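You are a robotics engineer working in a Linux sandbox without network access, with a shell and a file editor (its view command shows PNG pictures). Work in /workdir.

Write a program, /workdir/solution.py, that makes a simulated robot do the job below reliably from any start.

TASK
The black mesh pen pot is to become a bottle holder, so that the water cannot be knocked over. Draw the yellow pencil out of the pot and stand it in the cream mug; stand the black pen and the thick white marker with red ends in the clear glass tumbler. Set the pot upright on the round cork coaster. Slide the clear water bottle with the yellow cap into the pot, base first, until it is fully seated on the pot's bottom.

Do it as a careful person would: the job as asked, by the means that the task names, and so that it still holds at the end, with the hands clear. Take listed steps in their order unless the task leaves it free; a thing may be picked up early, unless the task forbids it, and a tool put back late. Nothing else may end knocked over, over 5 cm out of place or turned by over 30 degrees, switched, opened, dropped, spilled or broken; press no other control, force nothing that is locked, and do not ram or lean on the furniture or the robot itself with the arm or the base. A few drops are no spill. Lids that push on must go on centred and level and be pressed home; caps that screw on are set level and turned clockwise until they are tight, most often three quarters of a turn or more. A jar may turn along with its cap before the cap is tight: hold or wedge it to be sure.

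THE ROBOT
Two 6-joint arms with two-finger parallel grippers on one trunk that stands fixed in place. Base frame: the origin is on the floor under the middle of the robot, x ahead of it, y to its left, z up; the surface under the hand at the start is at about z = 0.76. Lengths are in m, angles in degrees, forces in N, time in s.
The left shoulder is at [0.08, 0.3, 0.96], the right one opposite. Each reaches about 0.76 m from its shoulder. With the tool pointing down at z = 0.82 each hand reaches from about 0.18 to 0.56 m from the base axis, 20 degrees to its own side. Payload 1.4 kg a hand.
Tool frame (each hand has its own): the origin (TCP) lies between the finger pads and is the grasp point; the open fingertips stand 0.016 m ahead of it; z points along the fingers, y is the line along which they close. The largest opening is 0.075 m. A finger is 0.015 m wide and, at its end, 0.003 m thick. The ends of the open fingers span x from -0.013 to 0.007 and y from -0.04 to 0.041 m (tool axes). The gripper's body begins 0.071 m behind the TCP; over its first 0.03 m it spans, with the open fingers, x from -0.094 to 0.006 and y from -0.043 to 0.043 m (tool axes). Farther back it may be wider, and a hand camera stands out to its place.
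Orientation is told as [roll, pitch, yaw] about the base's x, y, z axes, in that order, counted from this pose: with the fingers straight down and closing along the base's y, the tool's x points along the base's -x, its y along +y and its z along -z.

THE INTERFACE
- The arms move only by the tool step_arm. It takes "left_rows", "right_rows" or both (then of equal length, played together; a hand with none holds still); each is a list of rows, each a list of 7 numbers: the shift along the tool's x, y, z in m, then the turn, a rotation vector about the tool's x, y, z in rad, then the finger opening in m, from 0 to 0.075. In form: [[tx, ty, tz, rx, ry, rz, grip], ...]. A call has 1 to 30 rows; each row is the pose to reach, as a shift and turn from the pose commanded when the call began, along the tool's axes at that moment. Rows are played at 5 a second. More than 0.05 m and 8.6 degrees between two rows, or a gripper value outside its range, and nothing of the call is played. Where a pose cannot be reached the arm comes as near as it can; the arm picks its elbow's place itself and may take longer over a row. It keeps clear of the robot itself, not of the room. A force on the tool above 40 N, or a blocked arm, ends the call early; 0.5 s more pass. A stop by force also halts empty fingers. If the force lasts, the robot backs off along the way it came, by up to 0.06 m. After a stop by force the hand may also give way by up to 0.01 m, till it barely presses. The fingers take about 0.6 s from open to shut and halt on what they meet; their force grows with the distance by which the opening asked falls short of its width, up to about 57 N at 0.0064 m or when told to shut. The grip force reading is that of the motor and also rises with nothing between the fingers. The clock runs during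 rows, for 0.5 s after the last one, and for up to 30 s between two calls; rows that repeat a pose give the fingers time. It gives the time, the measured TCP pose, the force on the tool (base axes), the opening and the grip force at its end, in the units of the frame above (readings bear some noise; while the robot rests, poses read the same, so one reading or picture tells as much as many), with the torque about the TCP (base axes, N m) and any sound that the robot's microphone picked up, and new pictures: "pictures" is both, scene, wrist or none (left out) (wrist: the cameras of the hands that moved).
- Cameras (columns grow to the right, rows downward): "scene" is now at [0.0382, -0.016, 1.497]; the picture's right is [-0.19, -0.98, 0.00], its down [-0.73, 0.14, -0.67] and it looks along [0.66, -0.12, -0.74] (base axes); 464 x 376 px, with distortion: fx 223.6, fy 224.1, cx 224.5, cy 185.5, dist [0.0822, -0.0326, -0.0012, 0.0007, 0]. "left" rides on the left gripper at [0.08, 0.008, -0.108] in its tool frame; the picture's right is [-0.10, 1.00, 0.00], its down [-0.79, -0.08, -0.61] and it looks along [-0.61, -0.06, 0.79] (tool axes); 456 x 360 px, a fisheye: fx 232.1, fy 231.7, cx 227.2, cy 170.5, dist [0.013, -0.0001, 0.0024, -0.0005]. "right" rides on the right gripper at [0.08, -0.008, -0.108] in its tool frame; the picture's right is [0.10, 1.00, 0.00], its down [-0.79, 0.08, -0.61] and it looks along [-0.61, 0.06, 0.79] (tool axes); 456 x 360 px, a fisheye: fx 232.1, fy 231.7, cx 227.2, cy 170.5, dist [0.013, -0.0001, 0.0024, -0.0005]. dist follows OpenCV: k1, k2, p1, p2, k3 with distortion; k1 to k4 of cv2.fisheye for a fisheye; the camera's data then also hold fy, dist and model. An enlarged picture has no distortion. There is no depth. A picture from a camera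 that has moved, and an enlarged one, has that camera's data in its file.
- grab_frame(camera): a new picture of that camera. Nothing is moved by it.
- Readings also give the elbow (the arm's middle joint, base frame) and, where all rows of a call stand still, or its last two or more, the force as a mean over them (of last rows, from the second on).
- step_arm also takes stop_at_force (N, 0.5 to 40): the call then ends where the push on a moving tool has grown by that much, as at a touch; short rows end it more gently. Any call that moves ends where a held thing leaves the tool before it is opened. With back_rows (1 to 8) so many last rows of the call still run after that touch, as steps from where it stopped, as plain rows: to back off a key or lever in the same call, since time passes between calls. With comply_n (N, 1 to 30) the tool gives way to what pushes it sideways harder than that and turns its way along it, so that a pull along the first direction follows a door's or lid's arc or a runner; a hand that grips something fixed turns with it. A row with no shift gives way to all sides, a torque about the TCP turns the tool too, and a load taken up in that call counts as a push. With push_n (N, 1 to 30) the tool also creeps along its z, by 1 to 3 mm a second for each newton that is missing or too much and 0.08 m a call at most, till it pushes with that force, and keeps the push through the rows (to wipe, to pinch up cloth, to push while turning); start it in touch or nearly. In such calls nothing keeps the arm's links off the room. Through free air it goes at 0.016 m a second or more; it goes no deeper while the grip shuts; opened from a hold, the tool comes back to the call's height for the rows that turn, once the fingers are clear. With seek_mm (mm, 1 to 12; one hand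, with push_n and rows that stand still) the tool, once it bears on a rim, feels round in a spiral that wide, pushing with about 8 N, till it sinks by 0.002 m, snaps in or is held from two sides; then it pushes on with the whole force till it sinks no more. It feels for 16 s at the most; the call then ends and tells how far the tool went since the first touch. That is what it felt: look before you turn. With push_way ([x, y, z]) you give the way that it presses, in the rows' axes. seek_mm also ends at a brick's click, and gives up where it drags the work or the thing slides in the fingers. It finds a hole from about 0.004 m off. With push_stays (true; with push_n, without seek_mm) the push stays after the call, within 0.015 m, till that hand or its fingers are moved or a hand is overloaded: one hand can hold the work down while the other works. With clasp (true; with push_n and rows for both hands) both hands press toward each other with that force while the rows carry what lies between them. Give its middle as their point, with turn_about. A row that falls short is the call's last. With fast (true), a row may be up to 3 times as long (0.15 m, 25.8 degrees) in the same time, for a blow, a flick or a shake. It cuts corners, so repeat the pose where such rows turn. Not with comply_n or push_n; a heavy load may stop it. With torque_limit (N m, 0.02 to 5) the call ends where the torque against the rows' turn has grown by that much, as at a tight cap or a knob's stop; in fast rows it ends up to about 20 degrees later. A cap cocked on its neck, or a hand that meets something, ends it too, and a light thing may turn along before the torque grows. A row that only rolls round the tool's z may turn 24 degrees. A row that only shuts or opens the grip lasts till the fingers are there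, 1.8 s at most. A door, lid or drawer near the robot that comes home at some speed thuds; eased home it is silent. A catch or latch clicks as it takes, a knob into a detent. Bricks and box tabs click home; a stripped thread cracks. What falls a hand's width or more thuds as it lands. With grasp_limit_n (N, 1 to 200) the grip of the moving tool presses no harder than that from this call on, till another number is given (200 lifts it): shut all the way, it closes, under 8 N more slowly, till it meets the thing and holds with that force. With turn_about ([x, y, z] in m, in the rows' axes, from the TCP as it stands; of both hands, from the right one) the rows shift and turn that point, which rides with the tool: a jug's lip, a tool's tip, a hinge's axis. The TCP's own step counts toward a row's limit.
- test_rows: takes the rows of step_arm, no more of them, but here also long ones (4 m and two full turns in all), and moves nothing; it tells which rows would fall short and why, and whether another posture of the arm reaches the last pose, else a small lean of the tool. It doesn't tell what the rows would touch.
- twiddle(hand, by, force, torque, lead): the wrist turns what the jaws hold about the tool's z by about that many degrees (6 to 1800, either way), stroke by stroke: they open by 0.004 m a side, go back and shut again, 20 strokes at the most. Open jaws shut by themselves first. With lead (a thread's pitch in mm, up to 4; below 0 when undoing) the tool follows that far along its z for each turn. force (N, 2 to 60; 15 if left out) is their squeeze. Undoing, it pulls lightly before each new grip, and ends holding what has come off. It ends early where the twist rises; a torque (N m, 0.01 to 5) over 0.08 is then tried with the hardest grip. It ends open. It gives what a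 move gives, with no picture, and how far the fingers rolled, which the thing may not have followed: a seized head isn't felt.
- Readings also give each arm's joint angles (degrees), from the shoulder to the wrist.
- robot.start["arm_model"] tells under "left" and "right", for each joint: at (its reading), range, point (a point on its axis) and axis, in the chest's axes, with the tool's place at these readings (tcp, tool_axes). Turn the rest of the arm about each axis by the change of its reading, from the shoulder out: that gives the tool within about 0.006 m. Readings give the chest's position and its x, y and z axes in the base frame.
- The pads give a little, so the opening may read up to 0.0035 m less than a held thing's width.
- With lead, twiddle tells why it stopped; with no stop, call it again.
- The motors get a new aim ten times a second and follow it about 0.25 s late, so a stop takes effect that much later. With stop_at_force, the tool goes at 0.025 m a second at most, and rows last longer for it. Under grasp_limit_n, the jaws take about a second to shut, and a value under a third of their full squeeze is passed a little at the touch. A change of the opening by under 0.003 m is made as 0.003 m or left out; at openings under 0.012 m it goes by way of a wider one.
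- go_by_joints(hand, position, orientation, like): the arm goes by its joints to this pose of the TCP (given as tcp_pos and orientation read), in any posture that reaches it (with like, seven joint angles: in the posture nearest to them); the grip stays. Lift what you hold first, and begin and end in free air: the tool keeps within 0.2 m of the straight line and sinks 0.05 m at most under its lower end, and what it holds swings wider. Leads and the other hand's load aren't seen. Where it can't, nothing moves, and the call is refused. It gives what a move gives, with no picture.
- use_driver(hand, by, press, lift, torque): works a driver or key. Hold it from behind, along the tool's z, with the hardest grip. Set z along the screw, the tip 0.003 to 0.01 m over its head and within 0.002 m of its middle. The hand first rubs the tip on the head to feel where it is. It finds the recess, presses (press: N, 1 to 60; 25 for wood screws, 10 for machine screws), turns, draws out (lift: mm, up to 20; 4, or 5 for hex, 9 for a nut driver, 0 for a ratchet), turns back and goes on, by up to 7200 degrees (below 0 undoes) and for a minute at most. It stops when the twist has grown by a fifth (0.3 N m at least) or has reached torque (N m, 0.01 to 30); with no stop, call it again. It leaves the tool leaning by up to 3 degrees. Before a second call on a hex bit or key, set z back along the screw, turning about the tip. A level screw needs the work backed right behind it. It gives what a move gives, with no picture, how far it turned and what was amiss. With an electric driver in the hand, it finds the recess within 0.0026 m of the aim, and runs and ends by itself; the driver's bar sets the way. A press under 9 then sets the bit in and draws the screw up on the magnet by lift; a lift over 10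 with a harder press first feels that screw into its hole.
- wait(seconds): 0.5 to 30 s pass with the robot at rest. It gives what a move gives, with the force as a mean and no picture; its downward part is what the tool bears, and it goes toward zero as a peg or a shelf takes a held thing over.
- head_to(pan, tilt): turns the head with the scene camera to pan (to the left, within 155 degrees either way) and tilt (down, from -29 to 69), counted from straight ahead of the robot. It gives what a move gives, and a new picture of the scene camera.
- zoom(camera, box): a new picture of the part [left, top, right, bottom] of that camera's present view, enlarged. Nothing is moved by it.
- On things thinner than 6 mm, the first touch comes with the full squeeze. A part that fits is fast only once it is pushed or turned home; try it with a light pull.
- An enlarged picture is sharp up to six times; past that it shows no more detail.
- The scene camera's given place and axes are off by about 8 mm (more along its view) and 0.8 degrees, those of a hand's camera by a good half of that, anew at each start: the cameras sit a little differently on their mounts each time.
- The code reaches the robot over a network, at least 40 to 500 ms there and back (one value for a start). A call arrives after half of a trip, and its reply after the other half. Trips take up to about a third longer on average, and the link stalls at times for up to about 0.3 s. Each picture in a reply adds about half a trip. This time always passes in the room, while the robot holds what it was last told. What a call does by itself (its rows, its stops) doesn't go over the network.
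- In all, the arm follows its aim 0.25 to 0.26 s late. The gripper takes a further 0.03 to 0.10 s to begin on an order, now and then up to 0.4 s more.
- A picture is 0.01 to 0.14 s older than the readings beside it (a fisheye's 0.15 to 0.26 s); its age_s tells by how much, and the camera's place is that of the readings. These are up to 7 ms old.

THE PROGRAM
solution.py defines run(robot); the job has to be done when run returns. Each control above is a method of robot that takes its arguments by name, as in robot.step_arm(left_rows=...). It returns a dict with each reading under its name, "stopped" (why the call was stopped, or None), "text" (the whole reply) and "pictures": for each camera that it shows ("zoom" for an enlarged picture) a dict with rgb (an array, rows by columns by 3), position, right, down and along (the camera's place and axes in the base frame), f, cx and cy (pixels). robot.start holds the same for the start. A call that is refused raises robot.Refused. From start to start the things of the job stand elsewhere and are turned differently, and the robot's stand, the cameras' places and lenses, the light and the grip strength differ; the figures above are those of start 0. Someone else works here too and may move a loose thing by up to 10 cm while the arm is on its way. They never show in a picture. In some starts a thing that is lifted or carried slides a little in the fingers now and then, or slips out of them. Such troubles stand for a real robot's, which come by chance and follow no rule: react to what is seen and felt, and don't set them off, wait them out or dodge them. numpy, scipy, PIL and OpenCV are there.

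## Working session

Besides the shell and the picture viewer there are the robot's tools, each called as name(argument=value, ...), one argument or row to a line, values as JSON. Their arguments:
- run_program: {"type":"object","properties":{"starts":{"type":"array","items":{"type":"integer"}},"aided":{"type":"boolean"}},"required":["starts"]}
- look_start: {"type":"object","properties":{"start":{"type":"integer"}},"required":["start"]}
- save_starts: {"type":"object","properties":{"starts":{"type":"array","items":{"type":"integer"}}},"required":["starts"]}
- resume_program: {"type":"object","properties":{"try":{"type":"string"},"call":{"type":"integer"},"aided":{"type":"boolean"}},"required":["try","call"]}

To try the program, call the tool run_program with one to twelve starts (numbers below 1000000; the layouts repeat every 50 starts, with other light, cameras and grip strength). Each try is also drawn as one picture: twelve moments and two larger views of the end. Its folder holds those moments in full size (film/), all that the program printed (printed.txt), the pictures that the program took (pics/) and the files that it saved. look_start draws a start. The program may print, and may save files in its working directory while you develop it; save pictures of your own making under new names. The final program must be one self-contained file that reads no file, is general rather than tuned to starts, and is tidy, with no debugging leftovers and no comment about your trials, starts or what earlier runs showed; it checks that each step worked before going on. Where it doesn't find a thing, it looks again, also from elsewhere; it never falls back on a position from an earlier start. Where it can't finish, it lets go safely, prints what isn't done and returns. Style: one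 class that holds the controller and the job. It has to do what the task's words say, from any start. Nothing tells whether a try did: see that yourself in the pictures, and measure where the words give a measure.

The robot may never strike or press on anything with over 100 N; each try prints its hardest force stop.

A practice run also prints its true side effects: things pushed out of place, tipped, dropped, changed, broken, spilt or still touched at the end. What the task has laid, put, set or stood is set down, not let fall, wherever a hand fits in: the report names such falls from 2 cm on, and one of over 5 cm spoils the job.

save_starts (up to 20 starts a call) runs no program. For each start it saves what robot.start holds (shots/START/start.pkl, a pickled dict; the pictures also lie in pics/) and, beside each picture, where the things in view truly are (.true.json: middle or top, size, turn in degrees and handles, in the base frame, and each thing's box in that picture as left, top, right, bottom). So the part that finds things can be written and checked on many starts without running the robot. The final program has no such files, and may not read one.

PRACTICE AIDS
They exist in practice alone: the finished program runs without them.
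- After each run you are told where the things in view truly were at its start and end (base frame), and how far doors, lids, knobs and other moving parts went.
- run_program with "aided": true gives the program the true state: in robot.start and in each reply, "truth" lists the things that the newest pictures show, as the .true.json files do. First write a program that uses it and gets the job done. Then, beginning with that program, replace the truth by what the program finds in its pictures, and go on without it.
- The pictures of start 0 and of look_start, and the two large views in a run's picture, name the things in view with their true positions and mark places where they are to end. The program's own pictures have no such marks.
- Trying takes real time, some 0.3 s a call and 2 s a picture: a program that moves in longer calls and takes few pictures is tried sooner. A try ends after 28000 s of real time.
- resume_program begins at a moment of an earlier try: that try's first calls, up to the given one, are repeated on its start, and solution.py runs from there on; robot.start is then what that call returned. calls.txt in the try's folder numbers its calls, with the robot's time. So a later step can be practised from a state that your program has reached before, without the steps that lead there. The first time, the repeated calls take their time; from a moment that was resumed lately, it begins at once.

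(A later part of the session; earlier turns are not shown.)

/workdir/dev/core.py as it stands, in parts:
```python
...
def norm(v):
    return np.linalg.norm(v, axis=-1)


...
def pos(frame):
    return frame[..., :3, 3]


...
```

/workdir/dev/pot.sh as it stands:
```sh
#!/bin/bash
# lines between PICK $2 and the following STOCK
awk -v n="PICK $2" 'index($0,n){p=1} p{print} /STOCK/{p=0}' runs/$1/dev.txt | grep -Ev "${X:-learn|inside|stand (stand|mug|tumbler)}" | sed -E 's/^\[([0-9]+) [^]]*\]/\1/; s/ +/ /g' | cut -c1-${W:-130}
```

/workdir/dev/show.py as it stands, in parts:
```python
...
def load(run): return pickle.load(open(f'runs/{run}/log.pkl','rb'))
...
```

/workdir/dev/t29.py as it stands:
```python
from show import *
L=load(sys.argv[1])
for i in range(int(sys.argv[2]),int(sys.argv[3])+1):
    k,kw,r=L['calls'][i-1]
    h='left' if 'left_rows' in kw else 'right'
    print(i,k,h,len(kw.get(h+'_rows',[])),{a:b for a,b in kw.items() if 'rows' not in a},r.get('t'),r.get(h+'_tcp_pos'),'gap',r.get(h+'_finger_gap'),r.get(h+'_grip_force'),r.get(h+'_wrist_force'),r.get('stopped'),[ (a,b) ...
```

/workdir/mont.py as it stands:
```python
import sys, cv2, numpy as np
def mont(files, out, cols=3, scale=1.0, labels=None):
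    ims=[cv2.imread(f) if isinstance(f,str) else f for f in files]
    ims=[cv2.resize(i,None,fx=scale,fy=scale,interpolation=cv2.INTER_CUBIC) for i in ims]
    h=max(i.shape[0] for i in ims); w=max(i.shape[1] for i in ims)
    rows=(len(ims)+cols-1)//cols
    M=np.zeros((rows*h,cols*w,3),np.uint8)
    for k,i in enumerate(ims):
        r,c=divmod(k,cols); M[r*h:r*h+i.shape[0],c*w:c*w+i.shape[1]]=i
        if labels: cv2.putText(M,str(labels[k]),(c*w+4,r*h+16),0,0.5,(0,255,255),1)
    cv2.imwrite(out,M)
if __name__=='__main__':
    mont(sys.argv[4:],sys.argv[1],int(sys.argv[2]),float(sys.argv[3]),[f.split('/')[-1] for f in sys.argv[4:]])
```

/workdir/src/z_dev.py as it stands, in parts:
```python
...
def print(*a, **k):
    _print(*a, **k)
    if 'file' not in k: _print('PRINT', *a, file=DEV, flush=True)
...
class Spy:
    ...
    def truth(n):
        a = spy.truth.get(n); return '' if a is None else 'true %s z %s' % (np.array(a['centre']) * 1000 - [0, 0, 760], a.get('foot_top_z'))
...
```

```bash
cd /workdir && cat > dev/t32.py <<'E'
# true pot/bottle offsets over time
from show import *
for run in sys.argv[1:]:
    L=load(run); out=[]; last=None; seen=set()
    for e in L['log']:
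        if 'pot' not in e.truth or 'coaster' not in e.truth or e.call in seen: continue
        p=np.array(e.truth['pot']['centre']); c=np.array(e.truth['coaster']['centre']); b=np.array(e.truth['bottle']['centre'])
        if norm((p-c)[:2])>0.04: continue
        s='pot %d,%d,%d'%tuple(np.round(1000*(p-c-[0,0,0.052])))
        if e.tag=='held' and e.name=='bottle':
            F=e.extra[0]@e.extra[2]; m=(F@[0,0,0.106,1])[:3]-pos(e.things['pot'])
            s+=' bot true %d,%d,%d t%d'%(*np.round(1000*(b-p-[0,0,0.06])),e.truth['bottle']['tilt'])+' est %d,%d,%d foot %d,%d'%(*np.round(1000*(m-[0,0,0.109])),*np.round(1000*(pos(F)-pos(e.things['pot']))[:2]))
        if s!=last and not (last or '').startswith(s+' '): out.append('%d: %s'%(e.call,s))
        last=s
    print(run[4:],' | '.join(out))
E
python3 dev/t32.py 020_start{9,10,11,12,14,15,16,17,18} 014_start{6,7}; dev/pot.sh 020_start11 bottle | grep -E 'settle|plan|SET|held'; python3 dev/t29.py 020_start18 240 246 | cut -c1-150
```

```text
start9 207: pot 2,6,29 | 218: pot -1,-2,15 | 230: pot -1,2,0 | 258: pot -1,2,0 bot true -4,1,121 t1 est -2,1,112 foot -3,1 | 272: pot -1,2,0 bot true 0,-1,23 t2 est 0,-2,24 foot 7,-1 | 284: pot 0,2,0
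start10 196: pot 4,-4,31 | 204: pot -1,-1,13 | 216: pot 0,-2,0 | 239: pot 0,-2,0 bot true 2,1,120 t1 est 3,1,122 foot 2,1 | 248: pot 0,-2,0 bot true 0,1,11 t1 est 0,0,13 foot 5,0 | 260: pot 0,-1,0 | 286: pot 1,-1,0 | 286: pot 1,-1,0 bot true -5,10,119 t0 est -4,11,120 foot -7,10 | 293: pot 1,-1,0 bot true -2,0,14 t2 est -2,1,15 foot 0,2 | 305: pot 1,0,0
start11 213: pot 2,-1,26 | 223: pot -3,1,15 | 235: pot -6,5,0 | 264: pot -6,5,0 bot true 3,1,122 t0 est 4,2,113 foot 2,1 | 273: pot -6,5,0 bot true -2,0,20 t2 est -1,0,12 foot 1,2 | 285: pot -8,4,0
start12 191: pot -2,5,32 | 200: pot -1,2,15 | 212: pot -6,-1,0 | 238: pot -6,-1,0 bot true -1,1,125 t1 est 2,-1,116 foot 3,-1 | 250: pot -6,-1,0 bot true -3,3,22 t1 est -1,0,25 foot -1,0 | 262: pot -5,-1,0
start14 204: pot -1,6,33 | 212: pot 0,2,14 | 224: pot -2,0,0 | 250: pot -2,0,0 bot true -2,-1,124 t2 est -1,-1,128 foot -1,-4 | 260: pot -2,0,0 bot true -2,0,10 t0 est 0,0,14 foot -1,0
start15 197: pot 8,1,33 | 204: pot -1,2,15 | 216: pot 1,-1,0 | 242: pot 1,-1,0 bot true -5,3,122 t0 est -4,1,126 foot -7,1 | 251: pot 1,-1,0 bot true -2,2,9 t2 est -2,0,12 foot 1,1 | 263: pot 3,1,0
start16 229: pot 5,2,35 | 240: pot 0,-2,15 | 252: pot -3,1,0 | 275: pot -3,1,0 bot true -3,3,123 t1 est 0,2,117 foot -3,2 | 284: pot -3,1,0 bot true -3,0,21 t2 est -1,0,23 foot -1,1
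start17 193: pot -2,5,34 | 203: pot -1,3,16 | 215: pot -6,2,0 | 242: pot -6,2,0 bot true -1,-3,127 t2 est 1,-4,116 foot 4,-3 | 251: pot -6,2,0 bot true -1,-1,25 t1 est 0,-2,29 foot 2,-2
start18 192: pot 8,7,32 | 203: pot -1,0,15 | 215: pot -3,-2,0 | 240: pot -3,-2,0 bot true -3,-3,118 t1 est -1,-2,110 foot -3,-3 | 261: pot -4,-2,0 | 290: pot -4,-2,0 bot true -2,-2,125 t0 est -1,-2,116 foot -1,-2 | 299: pot -6,-2,0 | 299: pot -6,-2,0 bot true 0,0,22 t1 est 3,0,17 foot 4,0 | 311: pot -10,-2,0
start6 197: pot -3,7,30 | 208: pot -1,0,15 | 220: pot -6,-1,0 | 245: pot -6,-1,0 bot true -3,2,124 t0 est 0,0,123 foot 4,1 | 254: pot -8,0,0 | 254: pot -8,0,0 bot true -1,2,13 t2 est 1,0,12 foot -3,-1 | 266: pot -9,0,0
start7 195: pot -1,3,29 | 203: pot -1,3,16 | 215: pot 3,3,0 | 241: pot 3,3,0 bot true -1,1,125 t1 est -3,-2,125 foot 7,3 | 252: pot 3,3,0 bot true 3,1,14 t5 est 4,2,21 foot 3,-2 | 264: pot 10,4,0
242 settle [-0.5 -1. 1.8 0.2 -0.1 0.2] lead [0. 0. 0. 0. 0. 0.]
247 plan bottle right cost 0.8 [ 620.7 -163.9 957. ] az 16 dip 40
252 settle [-1.4 0.6 -2.6 0. 0.4 0.1] lead [ 0.3 1. 1.3 0. -0.2 0.1]
254 settle [ 0.5 -0.1 -0.7 0. 0. 0. ] lead [ 2. 0.8 -0.8 0. -0.3 0.1]
257 settle [ 1.7 0.8 -3.4 -0.1 -0.1 0.1] lead [-0.5 0.6 2. 0.1 -0. 0.1]
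258 plan place ('right', 'pot') [ 494.9 -134.8 965.9] az 16 dip 40
259 settle [ 1.2 0.5 1.1 0. -0.1 0.1] lead [-0.3 0.3 1. 0. -0. 0. ]
264 held bottle q 1.61 change [ 7.9 -0.2 3.3 0. 1.4 -0.1] [ 494. -133.7 122.5] tilt 1
264 plan place ('right', 'pot') [ 490.7 -135.4 974.1] az 16 dip 38
266 settle [ 0. -0.5 0.1 0.1 0.1 0.1] lead [-1. -0.3 0.1 0. -0.1 -0.1]
268 settle [-0.7 -0.1 -1.6 0. 0.1 -0.1] lead [-0.7 0.4 -1.9 -0.1 0.4 0. ]
273 held bottle q 1.29 change [-2.2 1.9 0.9 -0.3 -1.3 0.4] [ 493.3 -132.6 20.9] tilt 1
277 SET DOWN
240 zoom right 0 {'camera': 'scene', 'box': [194, 102, 271, 179]} None None gap None None None None []
241 step_arm right 8 {} 332.4 [0.7013, -0.0333, 1.0811] gap 0.0301 25.9 [16.3, 6.9, -0.1] None []
242 step_arm right 3 {} 333.5 [0.7023, -0.0322, 1.0957] gap 0.0301 25.9 [6.2, 2.7, -0.4] None []
243 step_arm right 3 {} 334.7 [0.7019, -0.0321, 1.0839] gap 0.0301 25.7 [7.1, 2.0, -3.3] None []
244 step_arm right 3 {} 336.4 [0.6978, -0.0348, 1.0663] gap 0.0301 25.3 [-0.8, -1.2, -0.7] stopped in row 3 (right hand): the arm was blocked; the com
245 step_arm right 30 {} 343.3 [0.5183, -0.1194, 1.0091] gap 0.0298 31.4 [4.8, 2.0, -4.2] None []
246 step_arm right 3 {} 344.5 [0.512, -0.1219, 1.0042] gap 0.0298 31.3 [3.8, 1.5, -4.3] None []
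```

```bash
cd /workdir && grep -E '^\[(131|139|14[0-8]) ' runs/020_start13/dev.txt | grep -v learn | sed -E 's/^\[([0-9]+) [^]]*\]/\1/; s/ +/ /g' | cut -c1-120 | tail -14; python3 - <<'E'
import sys; sys.path.insert(0,'dev')
from show import *
L=load('020_start13')
e=[e for e in L['log'] if e.call==139][-1]; print(e.truth['pen'],e.truth['pot']['centre'],e.extra[0][0]@[0,0,.071,1],e.extra[0][0]@[0,0,.142,1])
E
S=520 python3 dev/show.py 020_start13 139 156
```

```text
131 inside pen tumbler [664.7 232.3 15.3] tilt 36 q 0.45 3
131 STOCK [{'pen': 'tumbler'}, {'pot': 'coaster'}, {'bottle': 'pot'}]
131 plan pen left cost 28.9 [607.6 91.6 872.6] az -0 dip 28
131 plan pen right cost 52.5 [607.4 90.6 871.9] az 6 dip 23
131 PICK pen left
139 stand pot [607.9 126.2 0. ] tilt 0 q 1.24 3 8649
139 stand tumbler [637.1 250.4 0. ] tilt 0 q 4.12 3 8649
139 inside pen pot [610.6 159. 2.9] tilt 34 q 1.34 3
139 plan pen left cost 24.2 [604.5 92.4 864. ] az 0 dip 27
141 settle [ 0.9 0.3 0.4 -0.1 -0. 0.1] lead [ 1.1 0. 0.3 -0. -0.3 -0.1]
144 settle [-0.2 -0.9 0. -0. -0.1 -0. ] lead [-1.1 -0.1 -1.5 0.4 0.2 -0.2]
145 fingers left 0.0 gap 0.0097
148 settle [-0.5 -0.4 -2.5 0. 0.4 -0.2] lead [ 2.7 -2. 15.8 -0.5 -2.2 0. ]
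148 LIFTED gap 0.0087
{'name': 'pen', 'centre': [0.616, 0.123, 0.823], 'size': [0.142, 0.012, 0.01], 'yaw': 90.0, 'tilt': 60, 'foot_top_z': [0.76, 0.885]} [0.61, 0.127, 0.809] [0.61 0.12 0.82 1.  ] [0.61 0.08 0.88 1.  ]
```

View /workdir/view/a.png

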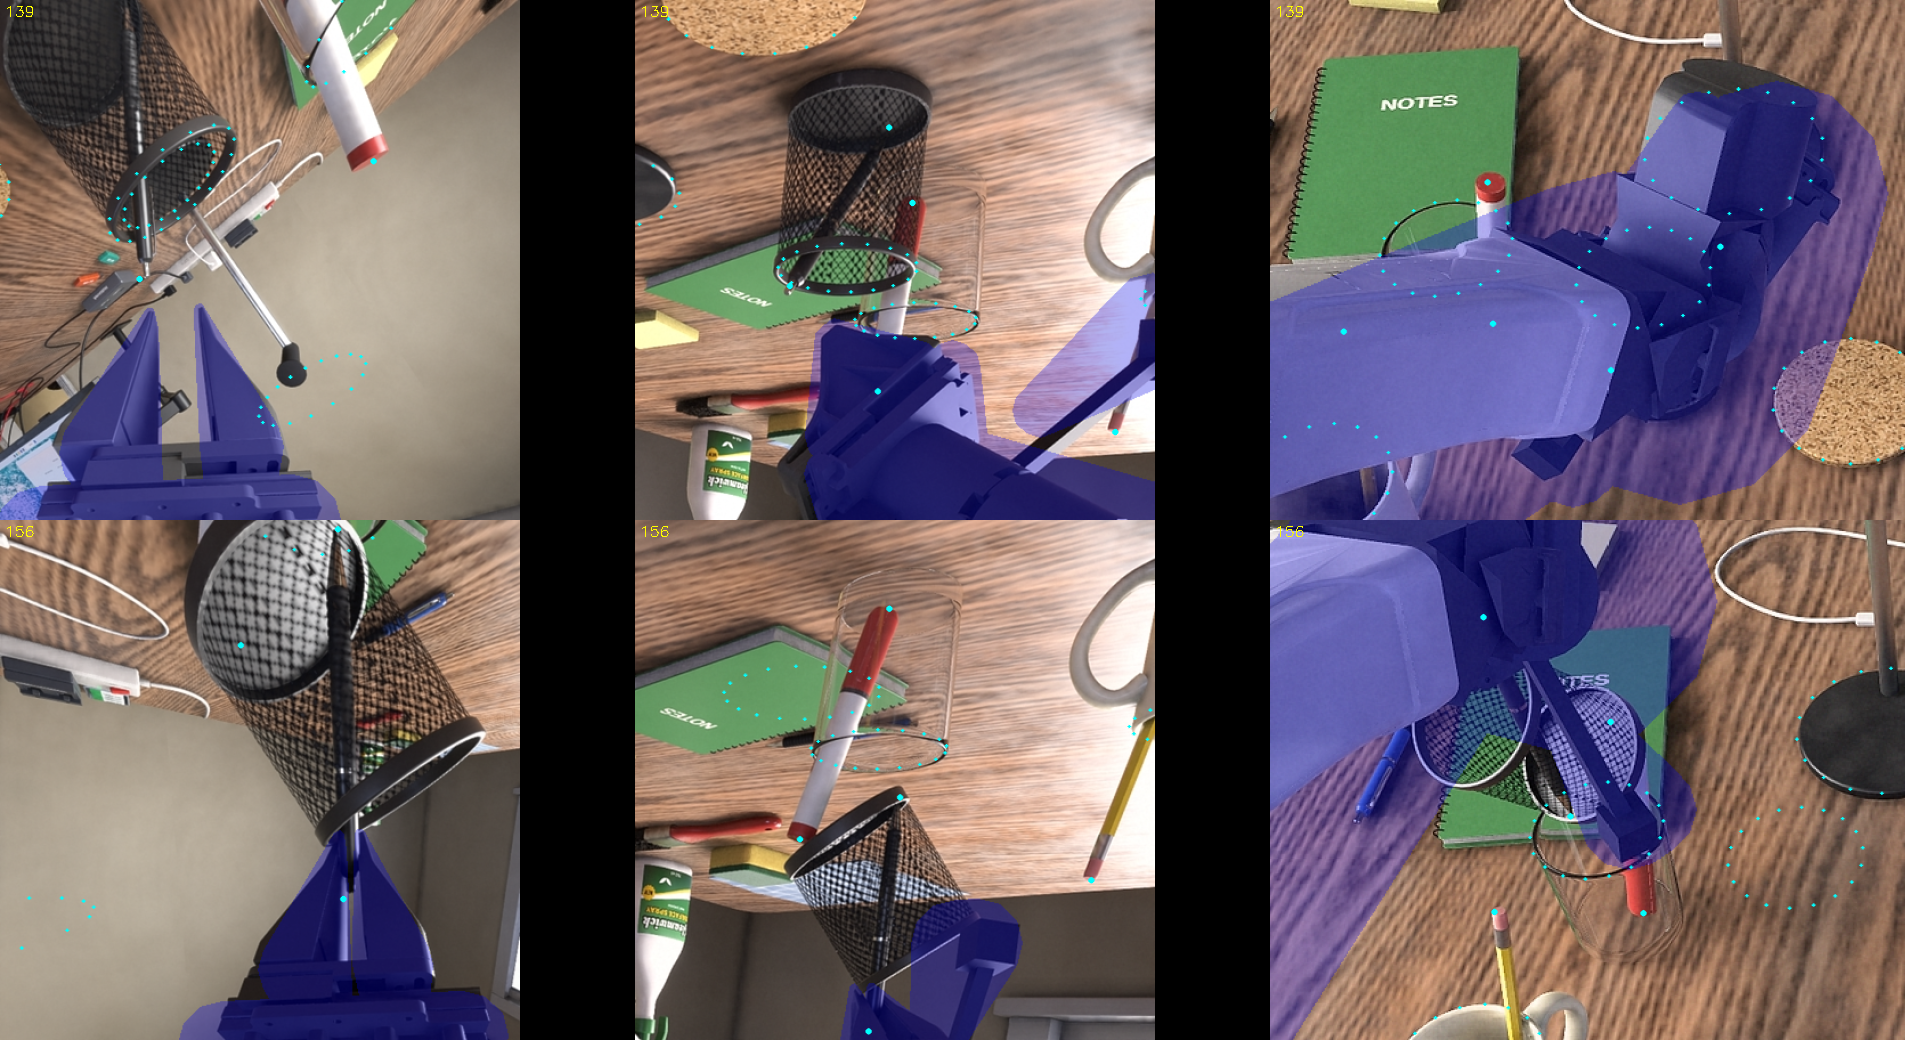

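```bash
cd /workdir; ls; wc -l src/*; cat src/0_head.py src/a_geo.py src/b_cam.py
```

```text
build.sh
dev
mont.py
pics
runs
shots
solution.py
src
start0
view
   37 src/0_head.py
  234 src/a_geo.py
  256 src/b_cam.py
  190 src/c_find.py
  614 src/d_job.py
   90 src/z_dev.py
 1421 total
from types import SimpleNamespace as Record

import cv2
import numpy as np
from scipy.spatial.transform import Rotation

TABLE = 0.76
UP = np.array([0.0, 0.0, 1.0])
SIDES = {'left': 1, 'right': -1}
OTHER = {'left': 'right', 'right': 'left'}
JOINTS = [0, 1, 3, 4, 5, 6]     # the readings that belong to joints that move
OPEN = 0.075

# Edges of a finger as its hand's camera sees them (tool frame, y counted from the finger's inner face).
FINGER_BACK = np.array([[7, 2.93, 14.5], [7, 4.9, 4], [7, 6.77, -8], [7, 10.93, -20], [7, 16.1, -32],
                        [7, 20.95, -44]]) / 1000
FINGER_SLANT = np.array([[-6, 0.32, 15], [-20, 0.88, 1], [-35, 2.14, -14], [-50, 3.32, -29]]) / 1000
FINGER_TIP = np.array([[7, 0.5, 14.6], [7, 2.5, 14.6]]) / 1000
# A finger in slices: z and thickness in mm, and spheres across it.
FINGER_SLICES = [(14.5, 3, 3), (9, 4, 4), (3, 5, 5), (-4, 6.5, 5), (-12, 8.5, 5), (-22, 12, 5), (-34, 17, 4),
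                 (-48, 23, 4), (-58, 27, 3)]
PARTNER_MIDDLES = np.array([[-0.01, 0.0, -0.07], [-0.06, 0.0, -0.2]])    # of spheres that hold the other hand
HAND_WEIGHT, HAND_MIDDLE = 8.0, np.array([[-0.04, 0.0, -0.11]])

# How far each joint trails its aim (rad): per N m of load, and by friction.
GIVE = 1 / np.array([80, 80, 80, 10, 10, 10])
DRAG = np.radians([0.14, 0.42, 0.28, 0.18, 0.15, 0.14])

# How far an arm's faults may go (m, rad), in the order of fault_effects: what only holds near one posture,
# joint offsets, give per N m, the shoulder's place and lean, the tool's twist, the links' lengths.
FAULT_SPREAD = np.r_[[0.0008] * 3, [0.002] * 3,
                     np.radians([0.3, 0.3, 0.6, 2.2, 1.5, 2.0]), np.radians([0, 0.1, 0.15, 1.2, 1.2, 1.2]),
                     [0.010, 0.004, 0.003], np.radians([0.5, 0.5, 0]), np.radians([0.3] * 3), [0.008] * 2]
SCENE_SPREAD = np.array([0.005] * 3 + [0.01] * 3)
# Poses of the left hand (x, y, z, azimuth, dip) that show its camera the table; the right hand mirrors them.
CALIBRATION_POSES = [(0.40, 0.32, 1.06, 0, 72), (0.42, 0.14, 1.08, -5, 45), (0.55, 0.26, 1.08, -25, 38),
                     (0.30, 0.36, 1.08, 5, 60)]


# ---------------------------------------------------------------- geometry

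def norm(v):
    return np.linalg.norm(v, axis=-1)


def unit(v):
    return v / np.maximum(norm(v), 1e-12)[..., None]


def turn(vector):
    return Rotation.from_rotvec(vector).as_matrix()


def turn_of(matrix):
    return Rotation.from_matrix(matrix).as_rotvec()


def swing(a, b):
    """The least turn that takes direction a to direction b."""
    cross = np.cross(a, b)
    return turn(unit(cross) * np.arctan2(norm(cross), (a * b).sum(-1))[..., None])


def tilt_of(direction):
    return np.degrees(np.arccos(np.clip(direction[..., 2], -1, 1)))


def heading(azimuth):
    a = np.radians(azimuth)
    return np.stack([np.cos(a), np.sin(a), np.zeros_like(a)], -1)


def azimuth_of(v):
    return np.degrees(np.arctan2(v[..., 1], v[..., 0]))


def aim(azimuth, dip):
    """Tool axes with the fingers along this azimuth, dipped below the level, closing level."""
    across = heading(np.asarray(azimuth, float) + 90)
    d = np.radians(dip)[..., None]
    along = heading(azimuth) * np.cos(d) - UP * np.sin(d)
    across, along = np.broadcast_arrays(across, along)
    return np.stack([np.cross(across, along), across, along], -1)


def pose(position, axes=np.eye(3)):
    position = np.asarray(position, float)
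    result = np.zeros(np.broadcast_shapes(position.shape[:-1], axes.shape[:-2]) + (4, 4))
    result[..., :3, :3], result[..., :3, 3], result[..., 3, 3] = axes, position, 1
    return result


def pos(frame):
    return frame[..., :3, 3]


def axes_of(frame):
    return frame[..., :3, :3]


def carry(frame, points):
    """Points given in a frame (or in each of many), in the frame above."""
    return points @ np.swapaxes(axes_of(frame), -1, -2) + pos(frame)[..., None, :]


def shifted(frame, shift):
    return pose(pos(frame) + shift, axes_of(frame))


def nudged(frame, step):
    """A frame shifted by step[:3] and turned about its own origin by step[3:]."""
    return pose(pos(frame) + step[..., :3], turn(step[..., 3:]) @ axes_of(frame))


def step_between(a, b):
    spin = turn_of(axes_of(b) @ np.swapaxes(axes_of(a), -1, -2))
    return np.concatenate([pos(b) - pos(a), spin], -1)


def glide(a, b, length, angle):
    """Poses on the straight way from a to b, at most so many m and degrees apart."""
    step = step_between(a, b)
    count = int(max(norm(step[:3]) / length, np.degrees(norm(step[3:])) / angle)) + 1
    return nudged(a, np.outer(np.arange(1, count + 1) / count, step))


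def ease(a, b, pace):
    """Like glide, with a soft start and end."""
    count = int(1.3 * len(glide(a, b, pace, min(6, 250 * pace)))) + 1
    share = np.arange(1, count + 1) / count
    return nudged(a, np.outer(share - 0.1 * np.sin(2 * np.pi * share), step_between(a, b)))


def grid(*ranges):
    return np.stack(np.meshgrid(*ranges, indexing='ij'), -1).reshape(-1, len(ranges))


def square(middle, half, step):
    """Spots in a level square round a point."""
    return middle[:2] + grid(*[np.arange(-half, half + step / 2, step)] * 2)


def best_of(score, samples, rounds=10, count=400):
    """The maximum of a rough function, by the cross-entropy method, and its value."""
    rng = np.random.default_rng(0)
    values = score(samples)
    for _ in range(rounds):
        order = np.argsort(-values)[:30]
        elite = samples[order]
        centres = elite[rng.integers(10, size=count)]
        fresh = centres + 0.8 * rng.standard_normal((count, 30)) @ (elite - elite.mean(0)) / 30 ** 0.5
        samples, values = np.vstack([elite, fresh]), np.r_[values[order], score(fresh)]
    return samples[values.argmax()], values.max()


# ---------------------------------------------------------------- kinematics

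def make_chain(model, chest):
    return Record(rest=np.radians(model['at'])[JOINTS], limits=np.radians(model['range'])[JOINTS],
                  points=np.array(model['point'])[JOINTS] + chest,
                  axes=unit(np.array(model['axis'])[JOINTS]),
                  tool=pose(np.add(model['tcp'], chest),
                            Rotation.from_matrix(np.transpose(model['tool_axes'])).as_matrix()))


def forward(chain, joints):
    """The tool's pose, and a point and the direction of each joint's axis."""
    frame, points, axes = np.eye(4), [], []
    for i, (point, axis) in enumerate(zip(chain.points, chain.axes)):
        spin = turn((joints[..., i, None] - chain.rest[i]) * axis)
        frame = frame @ pose(point - spin @ point, spin)
        points.append(axes_of(frame) @ point + pos(frame))
        axes.append(axes_of(frame) @ axis)
    return frame @ chain.tool, np.stack(points, -2), np.stack(axes, -2)


def inverse(chain, tools, start=None):
    """Joint angles for many tool poses, and by how much each is missed (m)."""
    joints = np.tile(chain.rest, (len(tools), 1)) if start is None else start.copy()
    if start is None:
        joints[:, 0] = np.radians(azimuth_of(pos(tools) - 0.15 * axes_of(tools)[..., 2] - chain.points[0]))
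    miss = np.ones(len(tools))
    for _ in range(16):
        busy = np.flatnonzero(miss > 1e-4)
        if not len(busy):
            break
        reached, points, axes = forward(chain, joints[busy])
        error = step_between(reached, tools[busy]) * [1, 1, 1, 0.2, 0.2, 0.2]
        effect = np.concatenate([np.cross(axes, pos(reached)[:, None] - points), 0.2 * axes], -1)
        step = np.linalg.solve(effect @ effect.transpose(0, 2, 1) + 1e-4 * np.eye(6),
                               effect @ error[..., None])[..., 0]
        step *= np.minimum(1, 0.5 / np.maximum(np.abs(step).max(1, keepdims=True), 1e-9))
        joints[busy] = np.clip(joints[busy] + step, *(chain.limits + [0.04, -0.04]).T)
        miss[busy] = norm(error)
    return joints, miss


def trailing(chain, joints, load, drag):
    """The step by which the command has to lead the tool, for a load (N) and the joints' ways (-1 to 1)."""
    tool, points, axes = forward(chain, joints)
    torque = load * (axes * np.cross(pos(tool)[..., None, :] - points, UP)).sum(-1)
    return step_between(tool, forward(chain, joints + GIVE * torque + DRAG * drag)[0])


def fault_effects(chain, joints, load):
    """How each fault of an arm (see FAULT_SPREAD) shifts and turns the true tool away from its reading."""
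    tool, points, axes = forward(chain, joints)
    tcp = pos(tool)[..., None, :]
    world = np.broadcast_to(np.eye(3), axes_of(tool).shape)

    def about(axis, point):
        return np.concatenate([np.cross(axis, tcp - point), axis], -1)

    def along(shift):
        return np.concatenate([shift, np.zeros_like(shift)], -1)
    moment = HAND_WEIGHT * (carry(tool, HAND_MIDDLE) - points) + load * (tcp - points)
    torque = (axes * np.cross(UP, moment)).sum(-1, keepdims=True)
    return np.concatenate([along(world), about(world, tcp),
                           about(axes, points), about(axes, points) * torque,
                           along(world), about(world, points[..., :1, :]),
                           about(np.swapaxes(axes_of(tool), -1, -2), tcp),
                           along(np.diff(points[..., 1:4, :], axis=-2))], -2)


# ---------------------------------------------------------------- shapes

def hand_parts(opening):
    """The gripper's convex parts, each as spheres (x, y, z, radius) in the tool frame."""
    finger = np.array([(x, opening * 500 + thick / 2, z, thick / 2) for z, thick, count in FINGER_SLICES
                       for x in np.linspace(7 - thick / 2, z - 21 + 0.7 * thick, count)])
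    plate = [(x, y, -83, 12) for x in np.linspace(-5, -83, 5) for y in np.linspace(-1, 1, 5) * max(36, opening * 500 + 20)]
    body = [(-44, 0, -120, 36), (-44, 0, -155, 36), (-44, 0, -190, 40), (-105, 0, -190, 44), (-44, 0, -240, 56)]
    camera = [(20, 0, -110, 12), (42, 0, -114, 12), (64, 0, -118, 12), (86, 6, -119, 22), (86, -6, -119, 22)]
    return [np.array(part) / 1000 for part in (finger, finger * [1, -1, 1, 1], plate, body, camera)]


def arm_parts(chain, joints, tools, opening):
    """The parts of gripper and arm as spheres in the base frame."""
    def spheres(centres, radii):
        return np.concatenate([centres, np.broadcast_to(radii, centres.shape[:-1] + (1,))], -1)
    points = forward(chain, joints)[1]
    return ([spheres(carry(tools, part[:, :3]), part[:, 3:]) for part in hand_parts(opening)]
            + [spheres(np.linspace(points[..., i, :], points[..., i + 1, :], 6, axis=-2), 0.05) for i in (1, 2)])


def thing_spheres(kind):
    """Spheres that outline a thing in its own frame."""
    spheres = []
    for low, high, radius, half in kind.tubes:
        size = min(half, 6)
        around = [0] if radius + half < 10 else range(0, 360, 30)
        for height, angle in grid(np.linspace(low + size, high - size, int((high - low) / 14) + 2), around):
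            spheres.append((*((radius + half - size) * heading(angle) * (len(around) > 1) + height * UP),
                            size if len(around) > 1 else half))
    return np.array(spheres) / 1000


def thing_gap(kind, frame, spheres):
    """The least distance from sets of spheres to a thing."""
    local = (spheres[..., :3] - pos(frame)) @ axes_of(frame)
    out, height, gap = np.hypot(local[..., 0], local[..., 1]), local[..., 2], np.inf
    for low, high, radius, half in np.array(kind.tubes) / 1000:
        radial, axial = np.abs(out - radius) - half, np.maximum(low - height, height - high)
        outside = np.hypot(np.maximum(radial, 0), np.maximum(axial, 0))
        gap = np.minimum(gap, outside + np.minimum(np.maximum(radial, axial), 0) - spheres[..., 3])
    return gap.min(-1)


def upright(foot, axis=UP):
    """The frame of a round thing."""
    return pose(foot, swing(UP, np.asarray(axis)))


# ---------------------------------------------------------------- cameras

def make_view(picture):
    axes = np.transpose([picture['right'], picture['down'], picture['along']])
    return Record(rgb=picture['rgb'], model=picture.get('model'), dist=picture.get('dist'),
                  pose=pose(picture['position'], Rotation.from_matrix(axes).as_matrix()),
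                  focal=np.array([picture['f'], picture.get('fy', picture['f'])]),
                  centre=np.array([picture['cx'], picture['cy']]), hidden=None, tones=None)


def fisheye_gain(view, angle):
    return np.polyval([*view.dist[::-1], 1], angle * angle)


def through_lens(view, points):
    """Pixels of points given in the camera's own axes (fisheye or enlarged picture)."""
    flat, depth = points[..., :2], points[..., 2:]
    if view.model == 'fisheye':
        radius = np.maximum(np.hypot(flat[..., :1], flat[..., 1:]), 1e-9)
        angle = np.arctan2(radius, depth)
        return flat * (angle * fisheye_gain(view, angle) / radius) * view.focal + view.centre
    return flat / np.maximum(depth, 1e-6) * view.focal + view.centre


def sight_lines(view, pixels):
    """Directions of pixels in the camera's own axes."""
    flat = (pixels - view.centre) / view.focal
    if view.model == 'fisheye':
        radius = np.maximum(norm(flat), 1e-9)[..., None]
        angle = radius / fisheye_gain(view, radius / fisheye_gain(view, radius))
        return np.concatenate([flat * np.sin(angle) / radius, np.cos(angle)], -1)
    return unit(np.concatenate([flat, np.ones_like(flat[..., :1])], -1))


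def project(view, points, camera=None):
    camera = view.pose if camera is None else camera
    return through_lens(view, (points - pos(camera)) @ axes_of(camera))


def on_table(camera, lines):
    """Where sight lines, in the camera's own axes, meet the table."""
    lines = lines @ axes_of(camera).T
    return pos(camera) + lines * (TABLE - pos(camera)[2]) / np.minimum(lines[..., 2:], -1e-6)


def pixel_grid(view, fineness=1):
    height, width = view.rgb.shape[:2]
    return (np.stack(np.meshgrid(np.arange(width * fineness), np.arange(height * fineness)), -1)
            - (fineness - 1) / 2) / fineness


def sample(image, pixels, outside=np.nan):
    """The image's values at any array of pixel positions."""
    flat = pixels.reshape(-1, 2).astype(np.float32)
    padded = np.pad(flat, ((0, -len(flat) % 512), (0, 0))).reshape(-1, 512, 2)
    values = cv2.remap(image, padded, None, cv2.INTER_LINEAR, borderValue=(outside,) * 4)
    return values.reshape(-1, *image.shape[2:])[:len(flat)].reshape(pixels.shape[:-1] + image.shape[2:])


def blur(image, sigma):
    return cv2.GaussianBlur(image, (0, 0), sigma)


def shrink(mask, size):
    return cv2.erode(mask.astype(np.uint8), np.ones((size, size), np.uint8)) > 0


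def log_colour(rgb):
    return np.log(rgb.astype(np.float32) + 6)


def mosaic(views, focal=760.0):
    """One picture out of several enlarged ones of the same camera."""
    low = np.min([-v.centre / v.focal for v in views], 0)
    high = np.max([(v.rgb.shape[1::-1] - v.centre - 1) / v.focal for v in views], 0)
    size = tuple(int(n) for n in (high - low) * focal)
    total, weight = np.zeros((*size[::-1], 3), np.float32), np.zeros(size[::-1], np.float32)
    for v in views:
        scale = focal / v.focal
        warp = np.c_[np.diag(scale), -low * focal - scale * v.centre]
        inset = [np.minimum(np.arange(n), np.arange(n)[::-1]) for n in v.rgb.shape[:2]]
        share = cv2.warpAffine(np.minimum(np.minimum.outer(*inset), 16).astype(np.float32) ** 2, warp, size)
        total += share[..., None] * cv2.warpAffine(v.rgb.astype(np.float32), warp, size, flags=cv2.INTER_CUBIC,
                                                   borderMode=cv2.BORDER_REPLICATE)
        weight += share
    rgb = np.clip(total / np.maximum(weight, 1e-6)[..., None], 0, 255).astype(np.uint8)
    return Record(**{**vars(views[0]), 'rgb': rgb, 'focal': np.full(2, focal), 'centre': -low * focal,
                     'hidden': weight <= 0})


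def fit_mount(views, nominal):
    """The hand camera's place in the tool frame, from the outline of the open fingers."""
    def dense(corners, count):
        return np.concatenate([np.linspace(a, b, count, endpoint=False) for a, b in zip(corners, corners[1:])])
    side = np.vstack([dense(FINGER_BACK, 8), dense(FINGER_SLANT, 10), dense(FINGER_TIP, 4)]) + [0, OPEN / 2, 0]
    outline = np.vstack([side, side * [1, -1, 1]])
    edges = 0
    for v in views:
        smooth = blur(v.rgb.astype(np.float32), 0.8)
        slope = cv2.Sobel(smooth, cv2.CV_32F, 1, 0) ** 2 + cv2.Sobel(smooth, cv2.CV_32F, 0, 1) ** 2
        edges = edges + np.log(np.sqrt(slope.sum(2)) + 8) / len(views)
    spread = np.array([0.003] * 3 + [0.006] * 3)

    def score(steps, image):
        pixels = through_lens(views[0], carry(np.linalg.inv(nudged(nominal, steps)), outline))
        return sample(image, pixels, 0).mean(1) - 0.003 * ((steps / spread) ** 2).sum(1)
    noise = np.random.default_rng(0).standard_normal((3000, 6)) * spread
    soft = blur(edges, 2.0)
    rough, _ = best_of(lambda steps: score(steps, soft), 1.5 * noise, 6)
    step, _ = best_of(lambda steps: score(steps, edges), rough + 0.3 * noise, 16)
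    return nudged(nominal, step)


# ---------------------------------------------------------------- finding a camera's place by the wood's grain

def wood_mask(rgb, likely):
    """The pixels with the colour that prevails among the brownish ones of a likely part."""
    tone = log_colour(blur(rgb, 1.0))
    warm, yellow, light = tone[..., 0] - tone[..., 1], tone[..., 1] - tone[..., 2], tone[..., 1]
    likely = likely & (warm + yellow > 0.2)
    if likely.sum() < 50:
        return np.zeros(light.shape, bool)
    usual = np.median(warm[likely])
    mask = ((np.abs(warm - usual) < 0.6 * usual) & (light > np.median(light[likely]) - 0.9) & (rgb.max(2) < 253)
            & (np.abs(yellow - np.median(yellow[likely]) - 0.8 * (warm - usual)) < 0.14))
    return shrink(cv2.morphologyEx(mask.astype(np.uint8), cv2.MORPH_CLOSE, np.ones((2, 2), np.uint8)), 3)


def grain(light, mask, fine, coarse):
    """The fine pattern within a mask, at even contrast."""
    mask = mask.astype(np.float32)

    def mean(image, sigma):
        return blur(image * mask, sigma) / (blur(mask, sigma) + 1e-3)
    detail = (mean(light, fine) - mean(light, coarse)) * mask
    return detail / np.sqrt(mean(detail * detail, 8) + 1e-4)


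def make_desk(view):
    """The table top as the scene camera sees it."""
    x, y, _ = np.moveaxis(on_table(view.pose, sight_lines(view, pixel_grid(view))), -1, 0)
    wood = wood_mask(view.rgb, (x > 0.45) & (x < 0.8) & (np.abs(y) < 0.4)) & (x > 0.3) & (x < 1.25)
    return Record(view=view, image=np.dstack([log_colour(view.rgb).mean(2), wood]).astype(np.float32), lines={})


def render_desk(desk, view):
    """The table top as this view should show it, and where that is known."""
    key = (*view.focal, *view.centre)
    if key not in desk.lines:
        desk.lines[key] = sight_lines(view, pixel_grid(view, 3)).astype(np.float32)
    scene, axes = desk.view, axes_of(view.pose)
    lens = np.vstack([np.c_[np.diag(scene.focal), scene.centre], UP])
    plane = np.outer(pos(view.pose) - pos(scene.pose), axes[2]) + (TABLE - pos(view.pose)[2]) * axes
    mapped = cv2.transform(desk.lines[key], np.vstack([lens @ axes_of(scene.pose).T @ plane, axes[2]]))
    valid = (mapped[..., 3:] < -0.12) & (mapped[..., 2:3] < 0)
    pixels = np.where(valid, mapped[..., :2] / np.minimum(mapped[..., 2:3], -1e-9), -9).astype(np.float32)
    image = cv2.resize(cv2.remap(desk.image, pixels, None, cv2.INTER_LINEAR), view.rgb.shape[1::-1],
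                       interpolation=cv2.INTER_AREA)
    return image[..., 0], image[..., 1] > 0.95


def slopes(function, size):
    """A function's value at zero and its derivatives there."""
    value = function(np.zeros(size))
    return value, np.stack([(function(step) - value) / 1e-5 for step in 1e-5 * np.eye(size)], -1)


def match_patches(desk, view, light, wood, reach):
    """Shifts the view's pose so that patches of grain match; gives how many agree."""
    expected, known = render_desk(desk, view)
    model, half = grain(expected, known, 1.0, 6), 14
    seen = np.pad(grain(light, wood, 1.0, 6), reach)
    spots, fits = [], []
    for y, x in grid(*(np.arange(half, n - half, 12) for n in model.shape)):
        patch = np.s_[y - half:y + half + 1, x - half:x + half + 1]
        if known[patch].mean() > 0.6 and wood[patch].mean() > 0.2:
            window = seen[y - half:y + half + 1 + 2 * reach, x - half:x + half + 1 + 2 * reach]
            fits.append(cv2.matchTemplate(window, model[patch], cv2.TM_CCORR) / (model[patch] ** 2).sum())
            spots.append((x, y))
    if len(spots) < 8:
        return 0
    fits, count = np.maximum(fits, 0.01), len(spots)
    points = on_table(view.pose, sight_lines(view, np.array(spots, float)))
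    _, effect = slopes(lambda step: project(view, points, nudged(view.pose, step)), 6)
    shifts = np.transpose(np.unravel_index(fits.reshape(count, -1).argmax(1), fits.shape[1:]))[:, ::-1] - reach
    odds, prior = fits.max((1, 2)).astype(float) ** 4, np.diag([0.01] * 3 + [0.06] * 3) ** 2
    triples = np.random.default_rng(0).choice(count, (1500, 3), p=odds / odds.sum())
    rows = effect[triples].reshape(-1, 6, 6)
    steps = np.linalg.solve(rows.transpose(0, 2, 1) @ rows + np.linalg.inv(prior),
                            rows.transpose(0, 2, 1) @ shifts[triples].reshape(-1, 6, 1))[..., 0]
    ends = np.rint(np.einsum('nij,hj->hni', effect, steps)).astype(int)
    index = np.clip(ends, -reach, reach) + reach
    support = fits[np.arange(count), index[..., 1], index[..., 0]] ** 2 * (np.abs(ends) <= reach).all(-1)
    step = steps[support.sum(1).argmax()]
    for tolerance in (4, 3, 2):
        agree = norm(effect @ step - shifts) < tolerance
        rows = effect[agree].reshape(-1, 6)
        step = np.linalg.solve(rows.T @ rows + np.linalg.inv(prior), rows.T @ shifts[agree].ravel())
    view.pose = nudged(view.pose, step)
    return agree.sum()


def match_cells(desk, view, light, wood, size=16):
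    """Points of the table, the pixels that show them and the weights of these, cell by cell."""
    expected, known = render_desk(desk, view)
    model, seen = grain(expected, known & wood, 1.1, 4), grain(light, known & wood, 0.9, 4)
    mask = shrink(known & wood, 3)
    rows, columns = np.array(mask.shape) // size

    def sums(image):
        cells = (image * mask)[:rows * size, :columns * size].reshape(rows, size, columns, size)
        return cells.sum((1, 3)).ravel()
    area = sums(1.0)
    good = (area > 80) & (sums(model * seen) > 0.6 * np.sqrt(sums(model ** 2) * sums(seen ** 2)))
    slope = np.gradient((model + seen) / 2)[::-1]
    stiffness = np.array([[sums(a * b)[good] for b in slope] for a in slope]).transpose(2, 0, 1) + 0.5 * np.eye(2)
    pull = np.transpose([sums(a * (model - seen))[good] for a in slope])
    middles = np.transpose([sums(a)[good] / area[good] for a in np.moveaxis(pixel_grid(view), -1, 0)])
    variance = 12 * np.maximum(sums((model - seen) ** 2)[good] / area[good], 0.15)
    spread = np.linalg.inv(stiffness) * variance[:, None, None] + 0.01 * np.eye(2)
    return (on_table(view.pose, sight_lines(view, middles)),
            middles + np.linalg.solve(stiffness, pull[..., None])[..., 0],
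            np.linalg.cholesky(np.linalg.inv(spread)).transpose(0, 2, 1))


def fit_pixels(predict, pixels, weights, spread):
    """The robust least-squares step that makes predicted pixels fit, and its new covariance."""
    step = np.zeros(len(spread))
    for _ in range(4):
        value, effect = slopes(lambda more: predict(step + more), len(step))
        error, effect = (weights @ (pixels - value)[..., None])[..., 0], weights @ effect
        trust = 1 / (1 + (error ** 2).sum(1) / max(6, 3 * np.median((error ** 2).sum(1))))
        information = np.einsum('n,nij,nik->jk', trust, effect, effect)
        after = np.linalg.solve(np.eye(len(step)) + spread @ information, spread)
        step = after @ (np.einsum('n,nij,ni->j', trust, effect, error) + information @ step)
    return step, (after + after.T) / 2


def register(desk, view, reach):
    """Corrects the view's pose. Gives the scene camera's sight lines with their pixels here, or None."""
    light, wood = log_colour(view.rgb).mean(2), wood_mask(view.rgb, render_desk(desk, view)[1])
    if view.hidden is not None:
        wood &= ~view.hidden
    for span in sorted({reach, 8}, reverse=True):
        if match_patches(desk, view, light, wood, span) < 6:
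            return None
    for _ in range(3):
        points, pixels, weights = match_cells(desk, view, light, wood)
        if len(points) < 10:
            return None
        step, _ = fit_pixels(lambda s: project(view, points, nudged(view.pose, s)), pixels, weights,
                             np.diag([0.01] * 3 + [0.06] * 3) ** 2)
        view.pose = nudged(view.pose, step)
    return (points - pos(desk.view.pose)) @ axes_of(desk.view.pose), pixels, weights
```

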